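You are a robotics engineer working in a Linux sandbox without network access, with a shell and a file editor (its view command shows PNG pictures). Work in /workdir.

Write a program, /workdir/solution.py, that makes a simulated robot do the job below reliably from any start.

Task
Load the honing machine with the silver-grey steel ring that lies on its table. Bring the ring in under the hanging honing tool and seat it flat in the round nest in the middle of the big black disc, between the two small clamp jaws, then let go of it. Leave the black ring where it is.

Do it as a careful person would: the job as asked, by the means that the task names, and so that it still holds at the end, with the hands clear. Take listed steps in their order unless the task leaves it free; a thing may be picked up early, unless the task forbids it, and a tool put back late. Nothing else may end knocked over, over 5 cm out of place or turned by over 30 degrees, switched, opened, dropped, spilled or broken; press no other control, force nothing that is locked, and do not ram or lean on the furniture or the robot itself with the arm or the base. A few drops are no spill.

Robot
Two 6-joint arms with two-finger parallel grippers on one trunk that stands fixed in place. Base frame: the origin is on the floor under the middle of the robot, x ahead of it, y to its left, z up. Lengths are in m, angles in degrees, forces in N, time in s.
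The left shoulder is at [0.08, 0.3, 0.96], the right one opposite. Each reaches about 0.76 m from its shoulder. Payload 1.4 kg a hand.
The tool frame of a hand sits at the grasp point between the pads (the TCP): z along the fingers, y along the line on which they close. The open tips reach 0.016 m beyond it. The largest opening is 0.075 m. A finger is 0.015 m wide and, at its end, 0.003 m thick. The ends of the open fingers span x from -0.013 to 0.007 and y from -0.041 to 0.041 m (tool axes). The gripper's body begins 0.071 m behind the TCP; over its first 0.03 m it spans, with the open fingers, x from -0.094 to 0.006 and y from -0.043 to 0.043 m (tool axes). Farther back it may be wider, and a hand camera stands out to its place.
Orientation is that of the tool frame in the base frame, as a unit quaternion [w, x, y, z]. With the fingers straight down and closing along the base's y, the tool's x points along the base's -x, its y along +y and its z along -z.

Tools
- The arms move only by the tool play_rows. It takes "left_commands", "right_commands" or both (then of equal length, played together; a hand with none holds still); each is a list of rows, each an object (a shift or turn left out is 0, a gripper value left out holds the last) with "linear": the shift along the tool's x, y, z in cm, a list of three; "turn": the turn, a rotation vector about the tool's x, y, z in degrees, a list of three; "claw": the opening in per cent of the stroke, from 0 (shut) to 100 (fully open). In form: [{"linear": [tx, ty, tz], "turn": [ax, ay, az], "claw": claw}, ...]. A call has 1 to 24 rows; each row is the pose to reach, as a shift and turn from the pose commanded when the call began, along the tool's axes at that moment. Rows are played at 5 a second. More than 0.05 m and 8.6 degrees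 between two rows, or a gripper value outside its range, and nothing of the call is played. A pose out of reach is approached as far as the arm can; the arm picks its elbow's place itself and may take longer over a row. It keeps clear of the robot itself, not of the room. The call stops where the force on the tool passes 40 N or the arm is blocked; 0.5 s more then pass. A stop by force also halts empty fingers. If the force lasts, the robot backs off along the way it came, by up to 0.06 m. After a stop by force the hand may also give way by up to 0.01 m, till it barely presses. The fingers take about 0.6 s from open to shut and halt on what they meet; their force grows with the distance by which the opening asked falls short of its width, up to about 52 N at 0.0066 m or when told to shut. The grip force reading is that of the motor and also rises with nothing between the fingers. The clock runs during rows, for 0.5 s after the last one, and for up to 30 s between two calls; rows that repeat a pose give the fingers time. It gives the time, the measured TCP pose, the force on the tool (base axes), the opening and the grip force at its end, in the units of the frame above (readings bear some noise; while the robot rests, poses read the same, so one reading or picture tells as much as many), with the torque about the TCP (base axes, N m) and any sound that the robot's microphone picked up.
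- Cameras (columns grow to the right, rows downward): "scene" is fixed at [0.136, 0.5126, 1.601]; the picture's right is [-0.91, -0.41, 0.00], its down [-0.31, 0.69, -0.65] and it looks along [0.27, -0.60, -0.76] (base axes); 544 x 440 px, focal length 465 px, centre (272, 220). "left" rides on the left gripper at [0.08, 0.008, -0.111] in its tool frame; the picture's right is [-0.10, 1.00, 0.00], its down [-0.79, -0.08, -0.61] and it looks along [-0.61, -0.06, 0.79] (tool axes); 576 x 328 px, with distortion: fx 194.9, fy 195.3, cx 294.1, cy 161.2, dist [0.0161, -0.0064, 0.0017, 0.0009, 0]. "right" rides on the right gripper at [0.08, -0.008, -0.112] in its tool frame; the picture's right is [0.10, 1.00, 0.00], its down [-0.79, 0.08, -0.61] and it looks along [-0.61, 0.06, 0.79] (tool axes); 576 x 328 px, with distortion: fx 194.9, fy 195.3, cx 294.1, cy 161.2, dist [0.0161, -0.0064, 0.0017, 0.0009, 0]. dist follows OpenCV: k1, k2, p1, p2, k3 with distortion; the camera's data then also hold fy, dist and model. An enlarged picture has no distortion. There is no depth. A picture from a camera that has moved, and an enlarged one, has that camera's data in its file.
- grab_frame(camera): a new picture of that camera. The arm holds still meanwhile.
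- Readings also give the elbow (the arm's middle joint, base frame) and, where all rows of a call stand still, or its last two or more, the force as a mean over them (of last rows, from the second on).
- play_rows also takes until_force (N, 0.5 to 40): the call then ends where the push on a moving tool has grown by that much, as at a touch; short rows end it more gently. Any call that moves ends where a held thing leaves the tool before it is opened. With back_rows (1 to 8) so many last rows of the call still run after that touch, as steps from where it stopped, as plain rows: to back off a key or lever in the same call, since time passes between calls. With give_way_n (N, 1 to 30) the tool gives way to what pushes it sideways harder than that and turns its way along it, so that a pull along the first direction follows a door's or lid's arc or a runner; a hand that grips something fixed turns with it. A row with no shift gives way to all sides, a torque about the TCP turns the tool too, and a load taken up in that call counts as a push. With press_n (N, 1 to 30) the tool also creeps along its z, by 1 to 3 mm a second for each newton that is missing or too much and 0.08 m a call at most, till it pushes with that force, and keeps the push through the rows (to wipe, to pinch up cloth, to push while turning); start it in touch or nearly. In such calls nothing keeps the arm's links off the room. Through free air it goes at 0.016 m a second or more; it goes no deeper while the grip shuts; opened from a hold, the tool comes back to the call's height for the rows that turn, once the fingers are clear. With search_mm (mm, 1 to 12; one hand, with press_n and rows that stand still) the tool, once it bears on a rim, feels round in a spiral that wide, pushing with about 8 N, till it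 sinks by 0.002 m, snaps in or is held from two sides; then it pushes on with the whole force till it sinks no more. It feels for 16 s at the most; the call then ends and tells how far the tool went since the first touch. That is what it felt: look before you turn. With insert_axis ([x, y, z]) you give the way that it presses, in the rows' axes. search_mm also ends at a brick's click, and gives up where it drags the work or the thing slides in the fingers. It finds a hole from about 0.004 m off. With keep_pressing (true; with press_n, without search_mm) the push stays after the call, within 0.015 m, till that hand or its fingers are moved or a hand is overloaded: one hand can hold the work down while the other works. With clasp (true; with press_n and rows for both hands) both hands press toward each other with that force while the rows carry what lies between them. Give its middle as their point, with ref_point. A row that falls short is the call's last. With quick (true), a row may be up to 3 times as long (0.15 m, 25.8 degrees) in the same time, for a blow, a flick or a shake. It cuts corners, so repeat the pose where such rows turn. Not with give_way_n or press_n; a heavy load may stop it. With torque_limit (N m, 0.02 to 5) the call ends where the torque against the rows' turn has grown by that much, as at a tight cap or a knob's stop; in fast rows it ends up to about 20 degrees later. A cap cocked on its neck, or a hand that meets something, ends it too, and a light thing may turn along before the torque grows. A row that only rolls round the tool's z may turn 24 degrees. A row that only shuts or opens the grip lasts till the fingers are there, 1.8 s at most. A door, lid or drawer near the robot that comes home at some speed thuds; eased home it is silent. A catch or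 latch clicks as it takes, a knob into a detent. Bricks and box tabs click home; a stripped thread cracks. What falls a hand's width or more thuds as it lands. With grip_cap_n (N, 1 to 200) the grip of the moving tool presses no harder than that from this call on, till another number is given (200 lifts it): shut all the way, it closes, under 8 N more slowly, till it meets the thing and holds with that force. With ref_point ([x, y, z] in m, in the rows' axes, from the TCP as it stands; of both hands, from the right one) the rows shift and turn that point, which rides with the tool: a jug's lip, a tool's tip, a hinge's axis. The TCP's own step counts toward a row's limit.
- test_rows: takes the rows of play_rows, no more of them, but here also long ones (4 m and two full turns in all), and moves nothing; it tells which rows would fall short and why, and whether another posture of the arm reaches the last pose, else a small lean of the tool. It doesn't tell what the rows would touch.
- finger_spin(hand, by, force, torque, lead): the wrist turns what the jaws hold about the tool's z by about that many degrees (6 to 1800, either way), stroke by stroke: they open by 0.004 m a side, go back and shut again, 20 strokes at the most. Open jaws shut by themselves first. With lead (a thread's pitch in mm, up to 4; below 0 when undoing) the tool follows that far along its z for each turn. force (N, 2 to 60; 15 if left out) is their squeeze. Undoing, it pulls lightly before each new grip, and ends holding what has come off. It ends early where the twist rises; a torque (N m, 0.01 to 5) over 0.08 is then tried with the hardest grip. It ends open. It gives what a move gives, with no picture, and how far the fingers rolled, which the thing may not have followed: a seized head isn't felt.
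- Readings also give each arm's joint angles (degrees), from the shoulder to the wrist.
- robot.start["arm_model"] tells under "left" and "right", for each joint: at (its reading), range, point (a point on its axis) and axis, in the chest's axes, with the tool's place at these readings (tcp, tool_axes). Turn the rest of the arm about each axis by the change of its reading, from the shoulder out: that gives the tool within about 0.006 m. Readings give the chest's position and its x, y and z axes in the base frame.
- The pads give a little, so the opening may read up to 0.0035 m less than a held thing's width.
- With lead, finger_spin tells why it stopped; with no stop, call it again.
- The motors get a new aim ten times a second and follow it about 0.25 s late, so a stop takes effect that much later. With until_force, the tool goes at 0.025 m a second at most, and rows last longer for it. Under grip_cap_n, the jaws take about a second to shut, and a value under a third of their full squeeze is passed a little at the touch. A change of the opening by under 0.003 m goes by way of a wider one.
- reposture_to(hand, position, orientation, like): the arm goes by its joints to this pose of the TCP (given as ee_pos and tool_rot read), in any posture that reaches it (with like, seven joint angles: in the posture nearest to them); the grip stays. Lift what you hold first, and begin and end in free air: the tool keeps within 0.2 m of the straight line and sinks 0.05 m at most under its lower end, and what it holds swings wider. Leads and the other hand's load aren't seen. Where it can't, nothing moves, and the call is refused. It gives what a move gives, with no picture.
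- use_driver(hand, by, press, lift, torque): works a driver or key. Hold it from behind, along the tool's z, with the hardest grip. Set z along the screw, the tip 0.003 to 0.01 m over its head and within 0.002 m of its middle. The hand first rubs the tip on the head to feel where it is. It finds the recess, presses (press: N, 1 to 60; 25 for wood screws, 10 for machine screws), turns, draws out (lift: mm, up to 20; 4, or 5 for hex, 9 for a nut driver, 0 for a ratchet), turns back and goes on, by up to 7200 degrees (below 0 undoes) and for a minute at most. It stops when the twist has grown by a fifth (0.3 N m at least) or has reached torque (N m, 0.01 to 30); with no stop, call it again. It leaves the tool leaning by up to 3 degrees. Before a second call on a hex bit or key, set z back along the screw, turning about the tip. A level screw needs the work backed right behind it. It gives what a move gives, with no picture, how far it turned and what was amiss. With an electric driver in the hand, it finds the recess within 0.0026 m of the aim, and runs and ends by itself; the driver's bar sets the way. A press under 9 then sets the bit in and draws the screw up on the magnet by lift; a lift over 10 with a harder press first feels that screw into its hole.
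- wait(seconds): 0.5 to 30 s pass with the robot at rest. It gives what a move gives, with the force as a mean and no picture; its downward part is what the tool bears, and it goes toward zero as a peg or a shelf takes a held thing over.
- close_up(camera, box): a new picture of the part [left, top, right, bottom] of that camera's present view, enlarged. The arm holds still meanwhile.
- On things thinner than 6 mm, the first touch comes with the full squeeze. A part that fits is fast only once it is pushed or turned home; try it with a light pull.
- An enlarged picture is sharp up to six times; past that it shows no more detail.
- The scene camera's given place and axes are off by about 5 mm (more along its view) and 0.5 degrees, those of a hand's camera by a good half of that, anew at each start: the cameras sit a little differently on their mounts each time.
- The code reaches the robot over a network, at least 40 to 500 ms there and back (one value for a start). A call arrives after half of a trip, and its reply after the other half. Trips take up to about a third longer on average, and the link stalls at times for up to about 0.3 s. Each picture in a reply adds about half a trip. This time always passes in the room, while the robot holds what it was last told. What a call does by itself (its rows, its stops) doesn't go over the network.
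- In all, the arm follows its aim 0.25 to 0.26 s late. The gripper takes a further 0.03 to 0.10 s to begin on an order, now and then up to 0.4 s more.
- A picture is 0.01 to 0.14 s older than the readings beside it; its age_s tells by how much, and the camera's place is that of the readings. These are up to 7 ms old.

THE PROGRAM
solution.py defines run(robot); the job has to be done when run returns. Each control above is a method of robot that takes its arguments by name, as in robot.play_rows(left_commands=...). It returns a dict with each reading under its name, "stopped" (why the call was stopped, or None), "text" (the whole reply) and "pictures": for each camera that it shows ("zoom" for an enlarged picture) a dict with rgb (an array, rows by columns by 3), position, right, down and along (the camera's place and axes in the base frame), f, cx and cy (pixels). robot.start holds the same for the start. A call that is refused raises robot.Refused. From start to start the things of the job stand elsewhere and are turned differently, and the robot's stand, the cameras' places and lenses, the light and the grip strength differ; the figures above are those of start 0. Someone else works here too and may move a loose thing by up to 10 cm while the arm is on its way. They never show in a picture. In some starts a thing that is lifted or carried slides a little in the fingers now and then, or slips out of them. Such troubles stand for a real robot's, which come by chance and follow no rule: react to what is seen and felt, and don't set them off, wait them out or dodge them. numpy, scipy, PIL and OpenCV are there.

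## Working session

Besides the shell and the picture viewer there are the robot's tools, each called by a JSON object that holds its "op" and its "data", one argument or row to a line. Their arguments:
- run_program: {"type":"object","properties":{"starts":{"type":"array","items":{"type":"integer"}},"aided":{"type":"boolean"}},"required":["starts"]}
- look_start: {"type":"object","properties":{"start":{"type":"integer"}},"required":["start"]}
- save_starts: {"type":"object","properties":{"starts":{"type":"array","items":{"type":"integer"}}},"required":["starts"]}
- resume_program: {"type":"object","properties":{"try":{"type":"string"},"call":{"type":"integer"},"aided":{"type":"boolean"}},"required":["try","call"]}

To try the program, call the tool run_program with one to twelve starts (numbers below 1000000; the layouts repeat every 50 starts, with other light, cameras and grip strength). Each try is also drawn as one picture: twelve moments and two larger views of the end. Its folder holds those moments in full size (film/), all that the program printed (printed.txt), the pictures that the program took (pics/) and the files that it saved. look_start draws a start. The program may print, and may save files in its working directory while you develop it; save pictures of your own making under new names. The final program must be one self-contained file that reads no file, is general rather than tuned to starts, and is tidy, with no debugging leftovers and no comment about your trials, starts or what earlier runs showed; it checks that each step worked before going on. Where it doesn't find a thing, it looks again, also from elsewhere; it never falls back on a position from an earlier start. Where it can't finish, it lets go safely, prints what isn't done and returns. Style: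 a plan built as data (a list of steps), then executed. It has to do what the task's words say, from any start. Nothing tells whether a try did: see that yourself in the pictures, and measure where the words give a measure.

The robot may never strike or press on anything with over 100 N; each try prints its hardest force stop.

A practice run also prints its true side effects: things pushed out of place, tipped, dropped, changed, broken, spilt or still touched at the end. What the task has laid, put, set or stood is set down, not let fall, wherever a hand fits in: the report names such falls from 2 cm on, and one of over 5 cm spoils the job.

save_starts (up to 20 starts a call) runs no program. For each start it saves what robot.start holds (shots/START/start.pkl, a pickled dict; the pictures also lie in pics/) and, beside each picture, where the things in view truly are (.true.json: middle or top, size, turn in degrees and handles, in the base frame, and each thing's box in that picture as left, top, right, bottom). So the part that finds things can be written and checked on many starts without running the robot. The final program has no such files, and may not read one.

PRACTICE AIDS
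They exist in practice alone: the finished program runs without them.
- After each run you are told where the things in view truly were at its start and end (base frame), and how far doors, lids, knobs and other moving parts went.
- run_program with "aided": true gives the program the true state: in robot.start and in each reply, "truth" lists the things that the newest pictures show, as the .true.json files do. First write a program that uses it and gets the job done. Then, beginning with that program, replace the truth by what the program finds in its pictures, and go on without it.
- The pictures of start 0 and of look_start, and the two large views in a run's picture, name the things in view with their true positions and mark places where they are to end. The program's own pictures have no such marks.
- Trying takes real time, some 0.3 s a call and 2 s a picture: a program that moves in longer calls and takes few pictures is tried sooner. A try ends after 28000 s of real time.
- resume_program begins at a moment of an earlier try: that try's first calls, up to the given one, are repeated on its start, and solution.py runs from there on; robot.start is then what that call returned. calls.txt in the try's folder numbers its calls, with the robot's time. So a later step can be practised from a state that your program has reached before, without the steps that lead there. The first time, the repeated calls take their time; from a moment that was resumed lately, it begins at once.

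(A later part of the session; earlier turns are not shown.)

{"op": "run_program", "data": {
  "starts": [1,3,4,10],
  "aided": true
}}

```text
start 1: the program ran to its end; ended at 0 s after 3 calls; force stops 0; side effects: none; picture: runs/004_start1/film.png
truly, at the start (base frame, m): raw ring middle [0.439, -0.102, 0.871], turned -89.0 degrees; honing nest top [0.63, -0.03, 0.89], turned -90.0 degrees; master ring middle [0.46, 0.128, 0.871], turned -90.0 degrees; clamp jaw middle [0.63, -0.099, 0.909], slid to -0.0 (shut 0.0, open 0.022); clamp jaw middle [0.63, 0.039, 0.909], slid to -0.0 (shut 0.0, open 0.022)
truly, at the end (base frame, m): raw ring middle [0.439, -0.102, 0.871], turned -89.0 degrees; honing nest top [0.63, -0.03, 0.89], turned -90.0 degrees; master ring middle [0.46, 0.128, 0.871], turned -90.0 degrees; clamp jaw middle [0.63, -0.099, 0.909], slid to -0.0 (shut 0.0, open 0.022); clamp jaw middle [0.63, 0.039, 0.909], slid to -0.0 (shut 0.0, open 0.022)
truly, parts that move: clamp jaw slides from 0 (shut) to 22 (open) mm: -0 at the start, -0 to -0 on the way, -0 at the end
[{'name': 'raw ring', 'centre': [0.439, -0.102, 0.871], 'size': [0.06, 0.06, 0.022], 'yaw': -89.0, 'tilt': 0, 'foot_top_z': [0.86, 0.882]}, {'name': 'honing nest', 'top': [0.63, -0.03, 0.89], 'size': [0.064, 0.064], 'yaw': -90.0}, {'name': 'master ring', 'centre': [0.46, 0.128, 0.871], 'size': [0.06, 0.06, 0.022], 'yaw': -90.0, 'tilt': 0, 'foot_top_z': [0.86, 0.882]}, {'name': 'clamp jaw', 'centre': [0.63, -0.099, 0.909], 'moves': 'slides', 'axis': [0.0, 1.0, 0.0], 'now': -0.0, 'shut_open': [0.0, 0.022]}, {'name': 'clamp jaw', 'centre': [0.63, 0.039, 0.909], 'moves': 'slides', 'axis': [0.0, -1.0, 0.0], 'now': -0.0, 'shut_open': [0.0, 0.022]}]
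[np.float64(118.99527962505198), np.float64(291.18263136091264), np.float64(243.85223360557706), np.float64(416.0395853414377)] 3.52 times; it has an f, cx and cy of its own {'position': array([0.8636, 0.4362, 1.5635]), 'right': array([-0.7627,  0.6467,  0.    ]), 'down': array([ 0.4207,  0.4962, -0.7595]), 'along': array([-0.4912, -0.5793, -0.6505]), 'f': 2127.6, 'cx': 594.1, 'cy': -249.9, 'age_s': 0.106, 'rgb': (440, 544, 3)}
[np.float64(47.9735240735334), np.float64(183.28303158034862), np.float64(300.9992642697835), np.float64(436.30877177659875)] 1.74 times; it has an f, cx and cy of its own {'position': array([0.8636, 0.4362, 1.5635]), 'right': array([-0.7627,  0.6467,  0.    ]), 'down': array([ 0.4207,  0.4962, -0.7595]), 'along': array([-0.4912, -0.5793, -0.6505]), 'f': 1051.2, 'cx': 443.3, 'cy': 64.3, 'age_s': 0.109, 'rgb': (440, 544, 3)}
[np.float64(219.57240716020553), np.float64(232.61930736209067), np.float64(294.2808453973414), np.float64(307.32774559922655)] 5.87 times; it has an f, cx and cy of its own {'position': array([0.8636, 0.4362, 1.5635]), 'right': array([-0.7627,  0.6467,  0.    ]), 'down': array([ 0.4207,  0.4962, -0.7595]), 'along': array([-0.4912, -0.5793, -0.6505]), 'f': 3546.1, 'cx': 362.9, 'cy': -70.4, 'age_s': 0.103, 'rgb': (440, 544, 3)}

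start 3: the program ran to its end; ended at 1 s after 3 calls; force stops 0; side effects: none; picture: runs/004_start3/film.png
truly, at the start (base frame, m): raw ring middle [0.485, -0.117, 0.871], turned 38.0 degrees; honing nest top [0.68, -0.03, 0.89], turned -90.0 degrees; master ring middle [0.488, 0.087, 0.871], turned -90.0 degrees; clamp jaw middle [0.68, -0.099, 0.909], slid to -0.0 (shut 0.0, open 0.022); clamp jaw middle [0.68, 0.039, 0.909], slid to -0.0 (shut 0.0, open 0.022)
truly, at the end (base frame, m): raw ring middle [0.485, -0.117, 0.871], turned 38.0 degrees; honing nest top [0.68, -0.03, 0.89], turned -90.0 degrees; master ring middle [0.488, 0.087, 0.871], turned -90.0 degrees; clamp jaw middle [0.68, -0.099, 0.909], slid to -0.0 (shut 0.0, open 0.022); clamp jaw middle [0.68, 0.039, 0.909], slid to -0.0 (shut 0.0, open 0.022)
truly, parts that move: clamp jaw slides from 0 (shut) to 22 (open) mm: -0 at the start, -0 to -0 on the way, -0 at the end
[{'name': 'raw ring', 'centre': [0.485, -0.117, 0.871], 'size': [0.06, 0.06, 0.022], 'yaw': 38.0, 'tilt': 0, 'foot_top_z': [0.86, 0.882]}, {'name': 'honing nest', 'top': [0.68, -0.03, 0.89], 'size': [0.064, 0.064], 'yaw': -90.0}, {'name': 'master ring', 'centre': [0.488, 0.087, 0.871], 'size': [0.06, 0.06, 0.022], 'yaw': -90.0, 'tilt': 0, 'foot_top_z': [0.86, 0.882]}, {'name': 'clamp jaw', 'centre': [0.68, -0.099, 0.909], 'moves': 'slides', 'axis': [0.0, 1.0, 0.0], 'now': -0.0, 'shut_open': [0.0, 0.022]}, {'name': 'clamp jaw', 'centre': [0.68, 0.039, 0.909], 'moves': 'slides', 'axis': [0.0, -1.0, 0.0], 'now': -0.0, 'shut_open': [0.0, 0.022]}]
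[np.float64(343.61505568907717), np.float64(269.8324402600664), np.float64(479.40638997162466), np.float64(405.6237745426139)] 3.24 times; it has an f, cx and cy of its own {'position': array([ 0.8777, -0.5752,  1.427 ]), 'right': array([0.7938, 0.6082, 0.    ]), 'down': array([ 0.3325, -0.4339, -0.8374]), 'along': array([-0.5093,  0.6647, -0.5467]), 'f': 1955.6, 'cx': -177.7, 'cy': -158.5, 'age_s': 0.082, 'rgb': (440, 544, 3)}
[np.float64(284.52133228837135), np.float64(144.8365944407015), 543, np.float64(418.2210408236985)] 1.61 times; it has an f, cx and cy of its own {'position': array([ 0.8777, -0.5752,  1.427 ]), 'right': array([0.7938, 0.6082, 0.    ]), 'down': array([ 0.3325, -0.4339, -0.8374]), 'along': array([-0.5093,  0.6647, -0.5467]), 'f': 970.6, 'cx': 107.2, 'cy': 122.0, 'age_s': 0.085, 'rgb': (440, 544, 3)}
[np.float64(202.44410837729106), np.float64(276.9680256627792), np.float64(292.1473282279131), np.float64(366.6712455134012)] 4.89 times; it has an f, cx and cy of its own {'position': array([ 0.8777, -0.5752,  1.427 ]), 'right': array([0.7938, 0.6082, 0.    ]), 'down': array([ 0.3325, -0.4339, -0.8374]), 'along': array([-0.5093,  0.6647, -0.5467]), 'f': 2955.1, 'cx': 394.2, 'cy': -273.8, 'age_s': 0.088, 'rgb': (440, 544, 3)}

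start 4: the program ran to its end; ended at 2 s after 3 calls; force stops 0; side effects: none; picture: runs/004_start4/film.png
truly, at the start (base frame, m): raw ring middle [0.426, -0.125, 0.871], turned 7.0 degrees; honing nest top [0.63, -0.03, 0.89], turned -90.0 degrees; master ring middle [0.46, 0.116, 0.871], turned -90.0 degrees; clamp jaw middle [0.63, -0.099, 0.909], slid to -0.0 (shut 0.0, open 0.022); clamp jaw middle [0.63, 0.039, 0.909], slid to -0.0 (shut 0.0, open 0.022)
truly, at the end (base frame, m): raw ring middle [0.426, -0.125, 0.871], turned 7.0 degrees; honing nest top [0.63, -0.03, 0.89], turned -90.0 degrees; master ring middle [0.46, 0.116, 0.871], turned -90.0 degrees; clamp jaw middle [0.63, -0.099, 0.909], slid to -0.0 (shut 0.0, open 0.022); clamp jaw middle [0.63, 0.039, 0.909], slid to -0.0 (shut 0.0, open 0.022)
truly, parts that move: clamp jaw slides from 0 (shut) to 22 (open) mm: -0 at the start, -0 to -0 on the way, -0 at the end
[{'name': 'raw ring', 'centre': [0.426, -0.125, 0.871], 'size': [0.06, 0.06, 0.022], 'yaw': 7.0, 'tilt': 0, 'foot_top_z': [0.86, 0.882]}, {'name': 'honing nest', 'top': [0.63, -0.03, 0.89], 'size': [0.064, 0.064], 'yaw': -90.0}, {'name': 'master ring', 'centre': [0.46, 0.116, 0.871], 'size': [0.06, 0.06, 0.022], 'yaw': -90.0, 'tilt': 0, 'foot_top_z': [0.86, 0.882]}, {'name': 'clamp jaw', 'centre': [0.63, -0.099, 0.909], 'moves': 'slides', 'axis': [0.0, 1.0, 0.0], 'now': -0.0, 'shut_open': [0.0, 0.022]}, {'name': 'clamp jaw', 'centre': [0.63, 0.039, 0.909], 'moves': 'slides', 'axis': [0.0, -1.0, 0.0], 'now': -0.0, 'shut_open': [0.0, 0.022]}]
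[np.float64(88.78508471630181), np.float64(271.9483710870652), np.float64(208.35891227384695), np.float64(391.5221986446104)] 3.67 times; it has an f, cx and cy of its own {'position': array([0.6638, 0.6115, 1.5079]), 'right': array([-0.9462,  0.3234,  0.    ]), 'down': array([ 0.1833,  0.5363, -0.8239]), 'along': array([-0.2665, -0.7796, -0.5667]), 'f': 2216.3, 'cx': 726.7, 'cy': -187.0, 'age_s': 0.032, 'rgb': (440, 544, 3)}
[np.float64(21.142222083051806), np.float64(163.69736663327774), np.float64(260.42503776064393), np.float64(402.98018231086985)] 1.84 times; it has an f, cx and cy of its own {'position': array([0.6638, 0.6115, 1.5079]), 'right': array([-0.9462,  0.3234,  0.    ]), 'down': array([ 0.1833,  0.5363, -0.8239]), 'along': array([-0.2665, -0.7796, -0.5667]), 'f': 1112.8, 'cx': 500.8, 'cy': 104.9, 'age_s': 0.047, 'rgb': (440, 544, 3)}
[np.float64(227.70405873093162), np.float64(235.840143959571), np.float64(300.34244510755656), np.float64(308.47853033619594)] 6.03 times; it has an f, cx and cy of its own {'position': array([0.6638, 0.6115, 1.5079]), 'right': array([-0.9462,  0.3234,  0.    ]), 'down': array([ 0.1833,  0.5363, -0.8239]), 'along': array([-0.2665, -0.7796, -0.5667]), 'f': 3643.2, 'cx': 323.2, 'cy': -90.4, 'age_s': 0.042, 'rgb': (440, 544, 3)}

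start 10: the program ran to its end; ended at 1 s after 3 calls; force stops 0; side effects: none; picture: runs/004_start10/film.png
truly, at the start (base frame, m): raw ring middle [0.472, -0.057, 0.871], turned -65.0 degrees; honing nest top [0.68, 0.02, 0.89], turned -90.0 degrees; master ring middle [0.474, 0.137, 0.871], turned -90.0 degrees; clamp jaw middle [0.68, 0.089, 0.909], slid to -0.0 (shut 0.0, open 0.022); clamp jaw middle [0.68, -0.049, 0.909], slid to -0.0 (shut 0.0, open 0.022)
truly, at the end (base frame, m): raw ring middle [0.472, -0.057, 0.871], turned -65.0 degrees; honing nest top [0.68, 0.02, 0.89], turned -90.0 degrees; master ring middle [0.474, 0.137, 0.871], turned -90.0 degrees; clamp jaw middle [0.68, 0.089, 0.909], slid to -0.0 (shut 0.0, open 0.022); clamp jaw middle [0.68, -0.049, 0.909], slid to -0.0 (shut 0.0, open 0.022)
truly, parts that move: clamp jaw slides from 0 (shut) to 22 (open) mm: -0 at the start, -0 to -0 on the way, -0 at the end
[{'name': 'raw ring', 'centre': [0.472, -0.057, 0.871], 'size': [0.06, 0.06, 0.022], 'yaw': -65.0, 'tilt': 0, 'foot_top_z': [0.86, 0.882]}, {'name': 'honing nest', 'top': [0.68, 0.02, 0.89], 'size': [0.064, 0.064], 'yaw': -90.0}, {'name': 'master ring', 'centre': [0.474, 0.137, 0.871], 'size': [0.06, 0.06, 0.022], 'yaw': -90.0, 'tilt': 0, 'foot_top_z': [0.86, 0.882]}, {'name': 'clamp jaw', 'centre': [0.68, 0.089, 0.909], 'moves': 'slides', 'axis': [0.0, -1.0, 0.0], 'now': -0.0, 'shut_open': [0.0, 0.022]}, {'name': 'clamp jaw', 'centre': [0.68, -0.049, 0.909], 'moves': 'slides', 'axis': [0.0, 1.0, 0.0], 'now': -0.0, 'shut_open': [0.0, 0.022]}]
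[np.float64(329.7900805699483), np.float64(188.45237550324205), np.float64(432.18901693174206), np.float64(290.85131186503577)] 4.31 times; it has an f, cx and cy of its own {'position': array([ 0.176 , -0.3651,  1.6889]), 'right': array([ 0.8086, -0.5884,  0.    ]), 'down': array([-0.4564, -0.6272, -0.6311]), 'along': array([ 0.3714,  0.5103, -0.7757]), 'f': 2607.4, 'cx': -196.0, 'cy': 138.0, 'age_s': 0.078, 'rgb': (440, 544, 3)}
[np.float64(285.5573425357735), np.float64(100.76802147344574), np.float64(492.72192871977813), np.float64(307.93260765745043)] 2.13 times; it has an f, cx and cy of its own {'position': array([ 0.176 , -0.3651,  1.6889]), 'right': array([ 0.8086, -0.5884,  0.    ]), 'down': array([-0.4564, -0.6272, -0.6311]), 'along': array([ 0.3714,  0.5103, -0.7757]), 'f': 1284.8, 'cx': 24.4, 'cy': 255.1, 'age_s': 0.074, 'rgb': (440, 544, 3)}
[np.float64(270.69920339871146), np.float64(305.7003566603594), np.float64(351.1426039442688), np.float64(386.1437572059166)] 5.43 times; it has an f, cx and cy of its own {'position': array([ 0.176 , -0.3651,  1.6889]), 'right': array([ 0.8086, -0.5884,  0.    ]), 'down': array([-0.4564, -0.6272, -0.6311]), 'along': array([ 0.3714,  0.5103, -0.7757]), 'f': 3283.4, 'cx': 62.9, 'cy': -461.7, 'age_s': 0.08, 'rgb': (440, 544, 3)}
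```

```bash
cd /workdir; ls runs/004_start1 runs/004_start1/*/; python3 -c "
import pickle,numpy as np
from PIL import Image
rows=[]
for s in (1,3,4,10):
    st,out=pickle.load(open(f'runs/004_start{s}/data.pkl','rb'))
    rows.append(np.hstack([o['pictures']['zoom']['rgb'] for o in out]))
im=np.vstack(rows)
im=(255*(im/255.)**0.7).astype('uint8')
Image.fromarray(im).save('m1.png')
"
```

```text
runs/004_start1:
calls.txt
data.pkl
film
film.png
pics
printed.txt
solution.py

runs/004_start1/film/:
00_0s.png
01_0s.png
02_0s.png
03_0s.png
04_0s.png
05_0s.png
06_0s.png
07_0s.png
08_0s.png
09_0s.png
10_0s.png
11_0s.png

runs/004_start1/pics/:
000_left.json
000_left.png
000_right.json
000_right.png
000_scene.json
000_scene.png
001_zoom.json
001_zoom.png
002_zoom.json
002_zoom.png
003_zoom.json
003_zoom.png
```

View /workdir/m1.png

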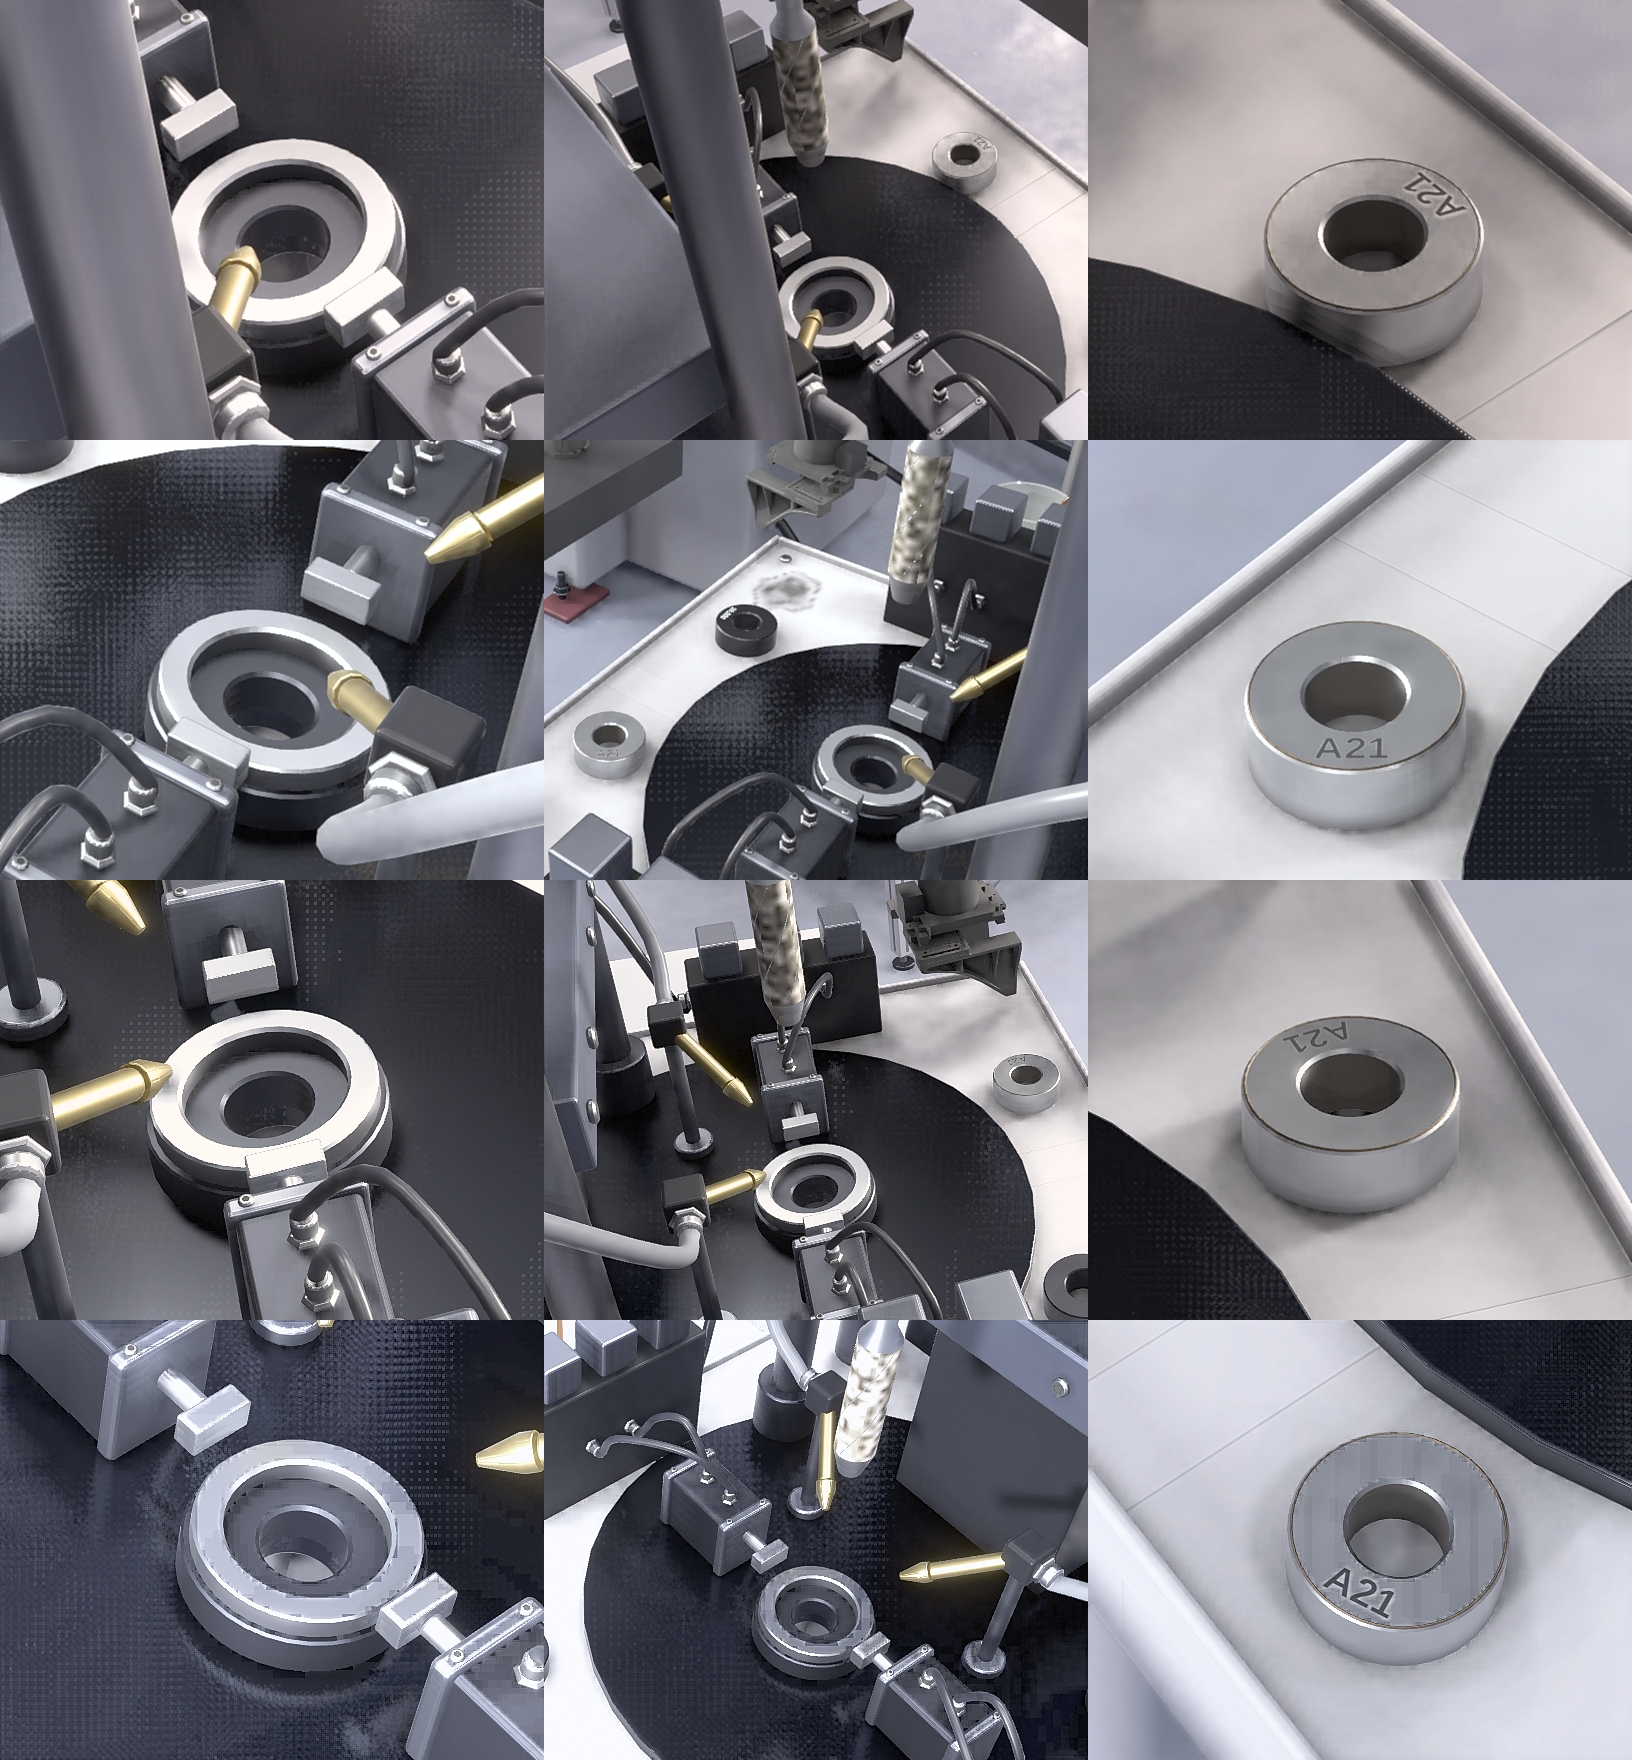

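```bash
cd /workdir; cat > geo.py <<'EOF'
import numpy as np, pickle, cv2
from PIL import Image
def proj(p, X):
    d = np.asarray(X,float) - p['position']
    z = d @ p['along']; x=(d @ p['right'])/z; y=(d @ p['down'])/z
    if 'dist' in p:
        k1,k2,p1,p2,k3=p['dist']; r2=x*x+y*y; g=1+k1*r2+k2*r2**2+k3*r2**3
        x,y=x*g+2*p1*x*y+p2*(r2+2*x*x), y*g+p1*(r2+2*y*y)+2*p2*x*y
    return np.stack([p['cx']+p['f']*x, p['cy']+p.get('fy',p['f'])*y],-1)
def ray(p,uv):
    d=p['along']+p['right']*(uv[0]-p['cx'])/p['f']+p['down']*(uv[1]-p['cy'])/p.get('fy',p['f'])
    return d/np.linalg.norm(d)
def plane(p,uv,z):
    d=ray(p,uv); return p['position']+d*(z-p['position'][2])/d[2]
def circ(c,r,n=72):
    a=np.linspace(0,2*np.pi,n,endpoint=False); return np.asarray(c)+r*np.c_[np.cos(a),np.sin(a),0*a]
def tri(rays):
    A=np.zeros((3,3));b=np.zeros(3)
    for o,d in rays:
        M=np.eye(3)-np.outer(d,d);A+=M;b+=M@o
    X=np.linalg.solve(A,b)
    return X,[round(1000*np.linalg.norm(np.cross(X-o,d)),1) for o,d in rays]
EOF
python3 -c "
from geo import *
D={s:pickle.load(open(f'runs/004_start{s}/data.pkl','rb')) for s in (1,3,4,10)}
N={s:np.array([t for t in D[s][0]['truth'] if t['name']=='honing nest'][0]['top']) for s in D}
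P=lambda s,i:D[s][1][i]['pictures']['zoom']
# nest rim centre in the close pictures
rim={1:(285,228),3:(268,250),4:(266,194),10:(306,203)}
off={}
for s in D:
    X=plane(P(s,0),rim[s],0.898); off[s]=X; print(s,X-N[s])
def T(name,pts):
    X,e=tri([(P(s,i)['position']-off[s]+[0,0,.898],ray(P(s,i),uv)) for (s,i),uv in pts.items()]); print(name,X.round(4),e)
T('hone tip',{(1,1):(271,161),(3,1):(359,158),(4,1):(245,139),(10,1):(307,149)})
T('hole',{(1,0):(285,242),(3,0):(271,266),(4,0):(269,220),(10,0):(305,221)})
T('nozzle+y tip',{(3,0):(428,117),(4,0):(172,191),(1,0):(247,247)})
T('nozzle-y tip',{(4,0):(142,48),(10,0):(478,143),(3,0):(331,237)})
T('jaw+y top',{(1,0):(364,295),(3,0):(340,139),(4,0):(285,272),(10,0):(213,85)})
T('jaw-y top',{(1,0):(198,112),(3,0):(210,298),(4,0):(239,75),(10,0):(416,278)})
for s in D:
  p=P(s,0)
  z=(off[s]-p['position'])@p['along']; print(s,'mm/px',1000*z/p['f'])
  p=P(s,2);r=np.array([t for t in D[s][0]['truth'] if t['name']=='raw ring'][0]['centre'])
  z=(r-p['position'])@p['along']; print(s,'ring mm/px',1000*z/p['f'])
rows=[]
for s in D:
    p=P(s,0); im=cv2.resize((255*(p['rgb']/255.)**.7).astype('uint8'),None,fx=1.5,fy=1.5)
    for r,dz in ((.032,0),(.044,0),(.032,-.008),(.0175,-.008),(.048,-.03)):
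        for u in proj(p,circ(off[s]+[0,0,dz],r)): cv2.circle(im,tuple((u*1.5).round().astype(int)),1,(255,0,0) if dz==0 else (0,255,0),-1)
    rows.append(im)
Image.fromarray(np.vstack([np.hstack(rows[:2]),np.hstack(rows[2:])])).save('m1.png')
"
```

```text
1 [0.00188072 0.01086354 0.008     ]
3 [ 0.00788579 -0.02275644  0.008     ]
4 [ 0.00081932 -0.00826186  0.008     ]
10 [ 0.01135417 -0.00397625  0.008     ]
hone tip [2.0000e-04 1.1000e-03 1.0513e+00] [np.float64(1.2), np.float64(0.7), np.float64(1.7), np.float64(1.8)]
hole [8.000e-04 6.000e-04 8.877e-01] [np.float64(1.8), np.float64(2.0), np.float64(2.2), np.float64(1.7)]
nozzle+y tip [0.0348 0.0408 0.9532] [np.float64(1.2), np.float64(3.9), np.float64(4.0)]
nozzle-y tip [ 0.0349 -0.0391  0.9521] [np.float64(1.4), np.float64(3.1), np.float64(3.0)]
jaw+y top [5.000e-04 5.620e-02 9.135e-01] [np.float64(2.1), np.float64(0.1), np.float64(1.9), np.float64(0.5)]
jaw-y top [ 4.00e-04 -5.48e-02  9.15e-01] [np.float64(1.5), np.float64(3.2), np.float64(1.0), np.float64(3.1)]
1 mm/px 0.38094786302139444
1 ring mm/px 0.27376950170609965
3 mm/px 0.37489512578422335
3 ring mm/px 0.2736059185814355
4 mm/px 0.3884735934691185
4 ring mm/px 0.2740668450812473
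10 mm/px 0.3832902968583449
10 ring mm/px 0.2745942803191813
```

View /workdir/m1.png

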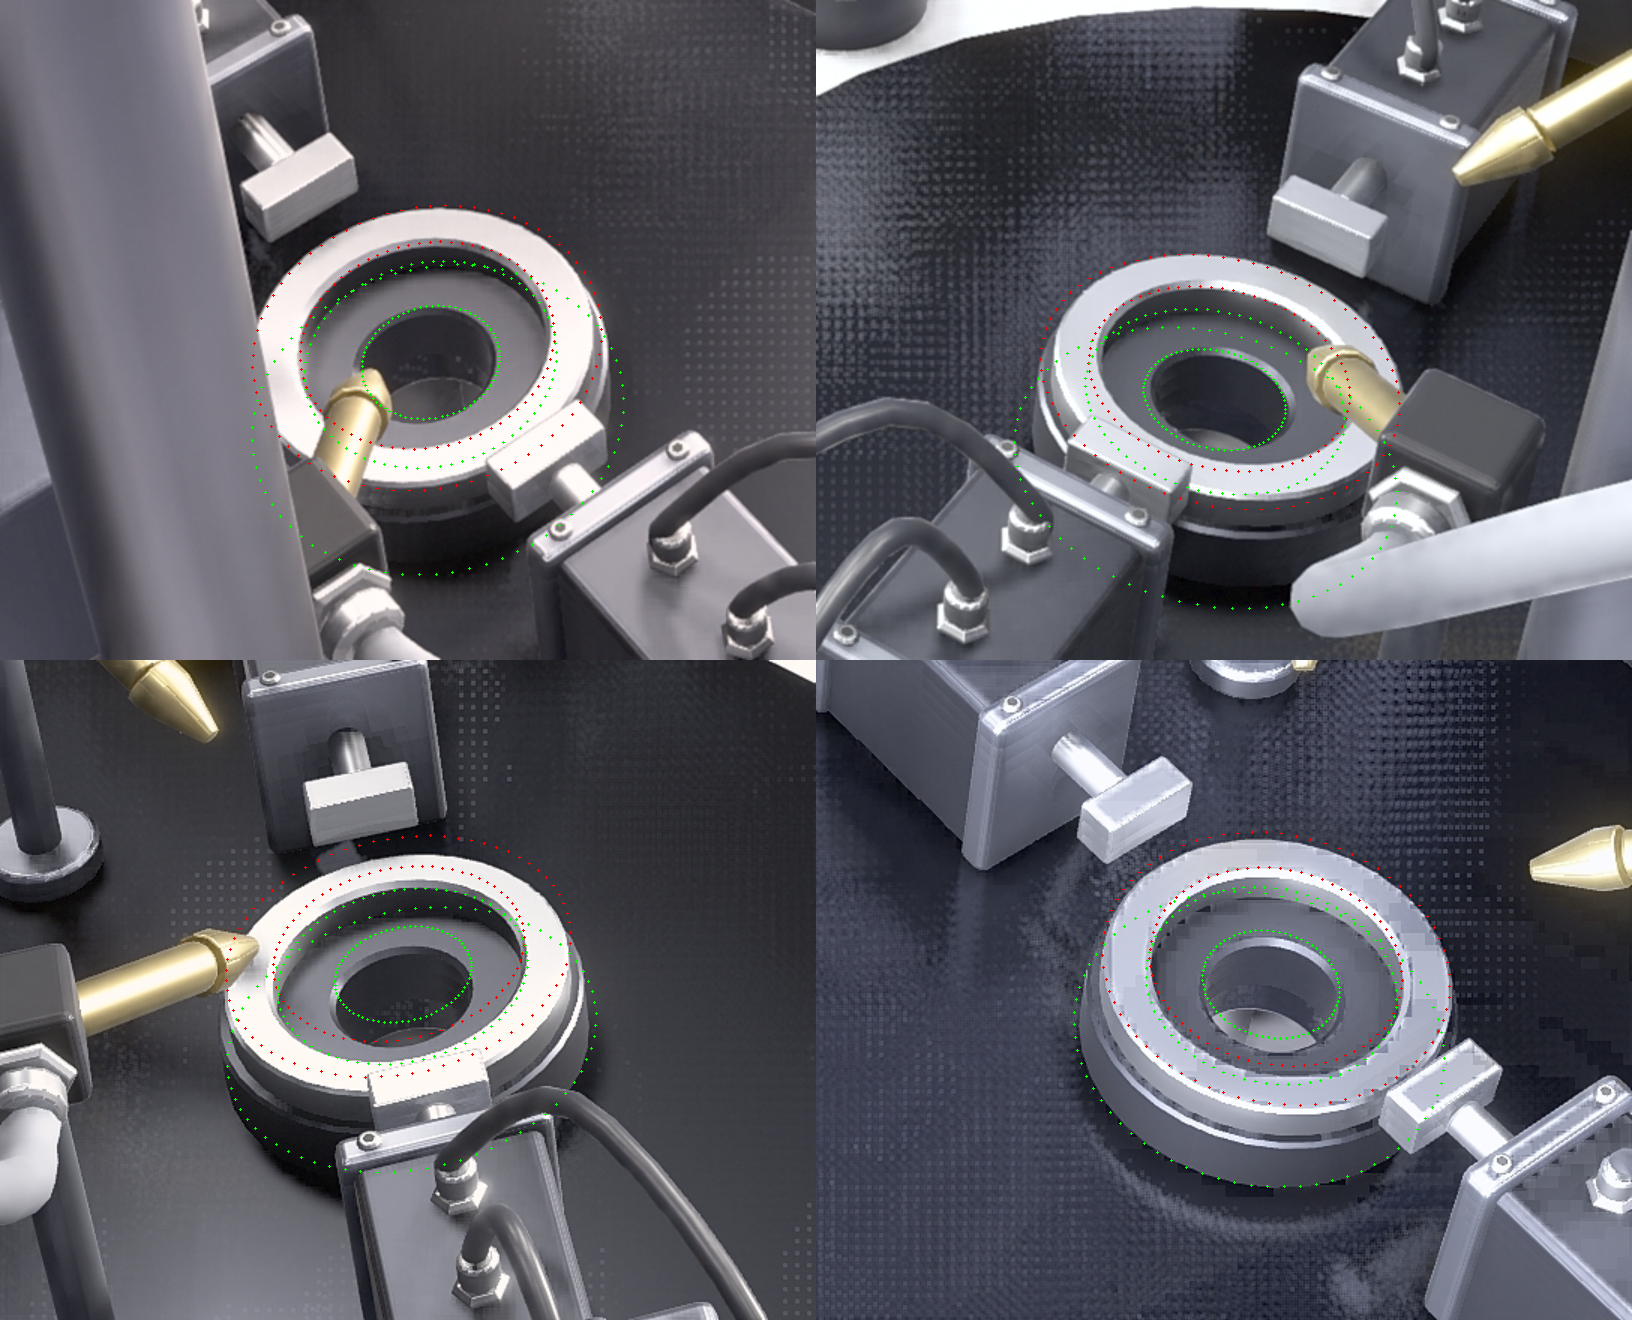

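```bash
cd /workdir; cat > solution.py <<'EOF'
import numpy as np, pickle
def proj(p, X):
    d = np.array(X) - p['position']
    z = d @ p['along']
    return np.array([p['cx'] + p['f'] * (d @ p['right']) / z, p['cy'] + p['f'] * (d @ p['down']) / z]), z
def run(robot):
    s = robot.start
    p = s['pictures']['scene']
    out = []
    r = np.array(s['right_ee_pos'])
    T = {t['name']: t for t in s['truth']}
    n = np.array(T['honing nest']['top'])
    for X, half in ((r + [0, 0, 0.1], 0.14), (r+[-0.05,0,0.1], 0.07), (n+[-0.2,0,-0.03],0.15)):
        c, z = proj(p, X); h = half * p['f'] / z
        box = [max(0, c[0] - h), max(0, c[1] - h), min(543, c[0] + h), min(439, c[1] + h)]
        try:
            o = robot.close_up(camera='scene', box=[int(b) for b in box])
        except robot.Refused as e:
            print(e); continue
        out.append(o)
    print(list(o))
    o = robot.play_rows(right_commands=[{'linear':[0,0,-2*i],'turn':[0,0,0]} for i in range(1,5)])
    print(o['text'], list(o), list(o.get('pictures',{})))
    o = robot.grab_frame(camera='right')
    print(o['text'], list(o))
    o = robot.test_rows(right_commands=[{'linear':[-50,0,0],'turn':[0,0,0]}])
    print(o['text'], list(o))
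    pickle.dump((s, out), open('data.pkl', 'wb'))
EOF
```

```text
(no output)
```

{"op": "run_program", "data": {
  "starts": [4],
  "aided": true
}}

```text
start 4: the program ran to its end; ended at 4 s after 6 calls; force stops 0; side effects: none; picture: runs/005_start4/film.png
truly, at the start (base frame, m): raw ring middle [0.426, -0.125, 0.871], turned 7.0 degrees; honing nest top [0.63, -0.03, 0.89], turned -90.0 degrees; master ring middle [0.46, 0.116, 0.871], turned -90.0 degrees; clamp jaw middle [0.63, -0.099, 0.909], slid to -0.0 (shut 0.0, open 0.022); clamp jaw middle [0.63, 0.039, 0.909], slid to -0.0 (shut 0.0, open 0.022)
truly, at the end (base frame, m): raw ring middle [0.426, -0.125, 0.871], turned 7.0 degrees; honing nest top [0.63, -0.03, 0.89], turned -90.0 degrees; master ring middle [0.46, 0.116, 0.871], turned -90.0 degrees; clamp jaw middle [0.63, -0.099, 0.909], slid to -0.0 (shut 0.0, open 0.022); clamp jaw middle [0.63, 0.039, 0.909], slid to -0.0 (shut 0.0, open 0.022); honing mandrel middle [0.63, -0.03, 1.196], turned to 0.0 degrees (shut 0.0, open 360.0)
truly, parts that move: clamp jaw slides from 0 (shut) to 22 (open) mm: -0 at the start, -0 to -0 on the way, -0 at the end; honing mandrel turns from 0 (shut) to 360 (open) degrees: 0 at the start, 0 to 0 on the way, 0 at the end
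['stopped', 'text', '2.25 times; it has an f, cx and cy of its own', 'truth', 'pictures']
t: 3.1
left_ee_pos: [0.3059, 0.3001, 0.8862]
left_tool_rot: [0.001, 0.004, 1.0, 0.002]
left_wrist_force: [-0.3, -0.2, -0.2]
left_torque: [0.01, 0.0, 0.02]
left_grip_width: 0.0748
left_gripper_force: 0.0
left_joint angles: [0.3, 7.8, 0.0, 118.1, 54.0, 90.3, -0.3]
left_elbow: [0.1173, 0.3006, 1.221]
right_ee_pos: [0.3962, -0.3033, 0.9584]
right_tool_rot: [-0.003, 0.0, 1.0, -0.003]
right_wrist_force: [3.9, -1.3, -1.7]
right_torque: [0.01, -0.11, 0.0]
right_grip_width: 0.0752
right_gripper_force: 0.1
right_joint angles: [-0.3, 24.4, 0.0, 79.7, 76.1, 90.4, -0.3]
right_elbow: [0.1886, -0.3021, 1.1988]
right joints allow a turn about the tool's z of: [120.0, -120.0]
chest position: [-0.0001, -0.0002, 0.9599]
chest axes: [[1.0, 0.0, 0.0], [0.0, 1.0, 0.0], [0.0, 0.0, 1.0]] ['stopped', 'text', 't', 'left_ee_pos', 'left_tool_rot', 'left_wrist_force', 'left_torque', 'left_grip_width', 'left_gripper_force', 'left_joint angles', 'left_elbow', 'right_ee_pos', 'right_tool_rot', 'right_wrist_force', 'right_torque', 'right_grip_width', 'right_gripper_force', 'right_joint angles', 'right_elbow', "right joints allow a turn about the tool's z of", 'chest position', 'chest axes', 'truth', 'pictures'] []
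taken ['stopped', 'text', 'taken', 'truth', 'pictures']
right hand would fall short: row 1 (row 1: joint 4 at its end (1 is at the shoulder); short by 0.431 m and 0.0 degrees; no clear posture reaches the last pose from here) ['stopped', 'text', 'right hand would fall short', 'truth', 'pictures']
```

```bash
cd /workdir; python3 -c "
from geo import *
st,out=pickle.load(open(f'runs/005_start4/data.pkl','rb'))
im=np.hstack([o['pictures']['zoom']['rgb'] for o in out])
im=(255*(im/255.)**0.6).astype('uint8')
Image.fromarray(im).save('m1.png')
for o in out:
  p=o['pictures']['zoom'];print(1000*((np.array(st['right_ee_pos'])+[0,0,.1]-p['position'])@p['along'])/p['f'])
p=out[2]['pictures']['zoom']
"
```

```text
0.6371760861865409
0.3125003734800232
0.7954722455597318
```

View /workdir/m1.png

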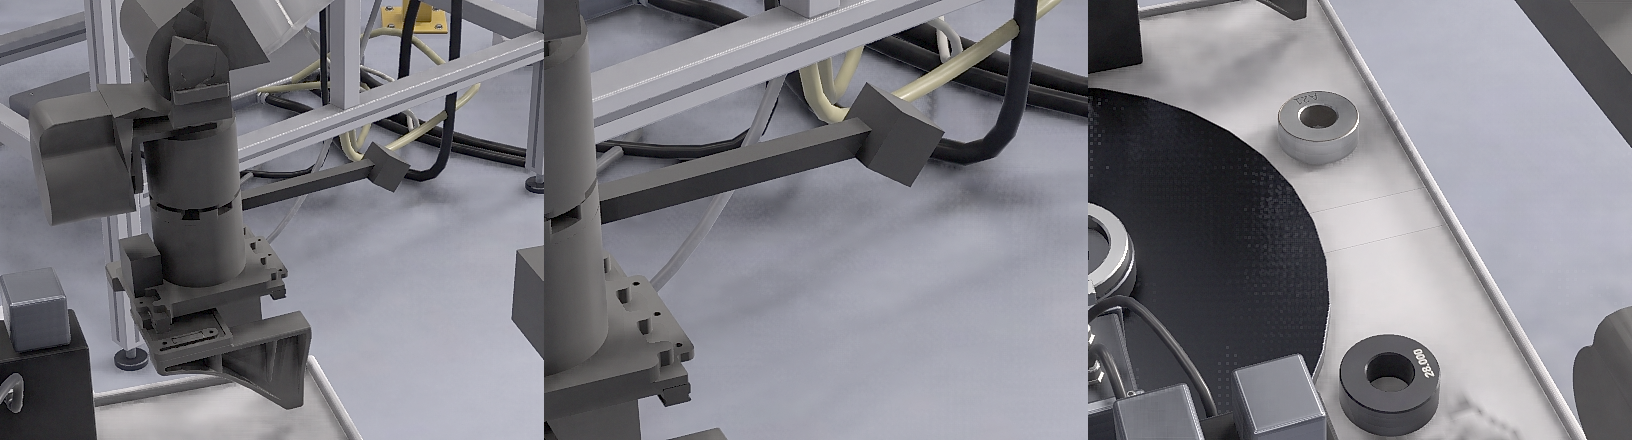

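```bash
cd /workdir; cat > explib.py <<'EOF'
import numpy as np, pickle
from scipy.spatial.transform import Rotation as Rot
def quat2R(q): return Rot.from_quat([q[1],q[2],q[3],q[0]]).as_matrix()
def toolR(yaw,pitch,roll=0):
    return Rot.from_euler('ZXY',[yaw,roll,180-pitch],degrees=True).as_matrix()
def angles(R):
    y,r,p=Rot.from_matrix(R).as_euler('ZXY',degrees=True); return np.round([y,(180-p+180)%360-180,r],1)
LOG=[]
class Arm:
    def __init__(s,robot,side):
        s.robot=robot;s.side=side;s.take(robot.start); s.base=np.array([0.06,0.3 if side=='left' else -0.3])
    def take(s,o):
        s.o=o;s.p=np.array(o[s.side+'_ee_pos']);s.R=quat2R(o[s.side+'_tool_rot'])
    def show(s,tag):
        o=s.o;k=s.side
        r=[t for t in o.get('truth',[]) if t['name']=='raw ring']
        print(tag,'t',o['t'],'p',s.p,angles(s.R),'F',o[k+'_wrist_force'],'w',o[k+'_grip_width'],'j',o[k+'_joint angles'],o['stopped'] or '',(r[0]['centre'],r[0]['tilt']) if r else '')
    def move(s,p,R=None,step=0.03,turn=7,claw=None,hold=0,tag='',**kw):
        R=s.R if R is None else R
        d=s.R.T@(np.array(p)-s.p); w=Rot.from_matrix(s.R.T@R).as_rotvec(degrees=True)
        n=int(min(24-hold,max(1,np.ceil(np.linalg.norm(d)/step),np.ceil(np.linalg.norm(w)/turn))))
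        rows=[{'linear':(100*d*min(i,n)/n).tolist(),'turn':(w*min(i,n)/n).tolist()} for i in range(1,n+1+hold)]
        if claw is not None:
            for r in rows:r['claw']=claw
        s.take(s.robot.play_rows(**{s.side+'_commands':rows},**kw))
        if tag is not None: s.show(tag+' '+str(np.round(1000*(s.p-p),1)))
    def goto(s,p,R=None,n=2,tol=0.0015,**kw):
        R=s.R if R is None else R
        s.move(p,R,**kw)
        for i in range(n):
            if np.linalg.norm(s.p-p)<tol or s.o['stopped']:break
            s.move(p,R,**kw)
    def grip(s,claw,n=4,**kw):
        s.take(s.robot.play_rows(**{s.side+'_commands':[{'claw':claw}]*n},**kw)); s.show('grip')
    def yaw_to(s,p): return np.degrees(np.arctan2(p[1]-s.base[1],p[0]-s.base[0]))
def snap(robot,cam,tag,arm=None,box=None):
    o=robot.grab_frame(camera=cam) if box is None else robot.close_up(camera=cam,box=[int(b) for b in box])
    p=list(o['pictures'].values())[0]
    LOG.append(dict(tag=tag,cam=cam,pic=p,truth=o.get('truth'),p=None if arm is None else arm.p,R=None if arm is None else arm.R))
    pickle.dump(LOG,open('log.pkl','wb'))
    r=[t for t in o.get('truth',[]) if t['name']=='raw ring']
    if r: print('   ',tag,'ring',r[0]['centre'],r[0]['tilt'])
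    return p
def proj(p, X):
    d = np.array(X) - p['position']
    z = d @ p['along']
    return np.array([p['cx'] + p['f'] * (d @ p['right']) / z, p['cy'] + p['f'] * (d @ p['down']) / z]), z
def boxat(p,X,half):
    c,z=proj(p,X);h=half*p['f']/z;H,W=p['rgb'].shape[:2]
    return [max(0,c[0]-h),max(0,c[1]-h*H/W),min(W-1,c[0]+h),min(H-1,c[1]+h*H/W)]
def truth(o,name):
    t=[t for t in o['truth'] if t['name']==name][0]; return np.array(t.get('centre',t.get('top')))
EOF
cat > e1.py <<'EOF'
def run(robot):
    s=robot.start; sc=s['pictures']['scene']
    n=truth(s,'honing nest'); r=truth(s,'raw ring')
    side='left' if n[1]>0 else 'right'
    a=Arm(robot,side); b=Arm(robot,'right' if side=='left' else 'left')
    th=63
    a.move(a.p+[0,0,0.09],toolR(0,15),tag='up')
    yaw=a.yaw_to(r); u=np.array([np.cos(np.radians(yaw)),np.sin(np.radians(yaw)),0])
    a.move(r-0.06*u+[0,0,0.13],toolR(yaw,20),tag='look')
    p=snap(robot,side,'look',a)
    R=toolR(yaw,th)
    g=r+[0,0,0.014]-0.005*u
    a.goto(g+[0,0,0.06]-0.02*u,R,tag='pre')
    p=snap(robot,side,'pre',a); snap(robot,side,'prez',a,boxat(p,r,0.07))
    a.goto(g+[0,0,0.025],R,tag='pre2')
    p=snap(robot,side,'pre2',a); snap(robot,side,'pre2z',a,boxat(p,r,0.07))
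    snap(robot,'scene','pre2s',a,boxat(sc,r,0.12))
    a.goto(g,R,step=0.01,tag='at')
    p=snap(robot,side,'at',a)
    snap(robot,'scene','ats',a,boxat(sc,r,0.07))
    a.grip(0)
    a.goto(g+[0,0,0.06],R,step=0.01,tag='lift')
    p=snap(robot,side,'lift',a); snap(robot,side,'liftz',a,boxat(p,a.p,0.07))
    yaw=a.yaw_to(n); u=np.array([np.cos(np.radians(yaw)),np.sin(np.radians(yaw)),0]); R=toolR(yaw,th)
    a.goto(n-0.10*u+[0,0,0.05],R,step=0.02,tag='before')
    p=snap(robot,side,'before',a); snap(robot,side,'beforez',a,boxat(p,n+[0,0,.02],0.12))
    a.goto(n-0.005*u+[0,0,0.045],R,step=0.01,tag='over')
    p=snap(robot,side,'over',a); snap(robot,side,'overz',a,boxat(p,n+[0,0,.02],0.07))
    snap(robot,'scene','overs',a,boxat(sc,n,0.08))
EOF
cat explib.py e1.py > solution.py
```

```text
(no output)
```

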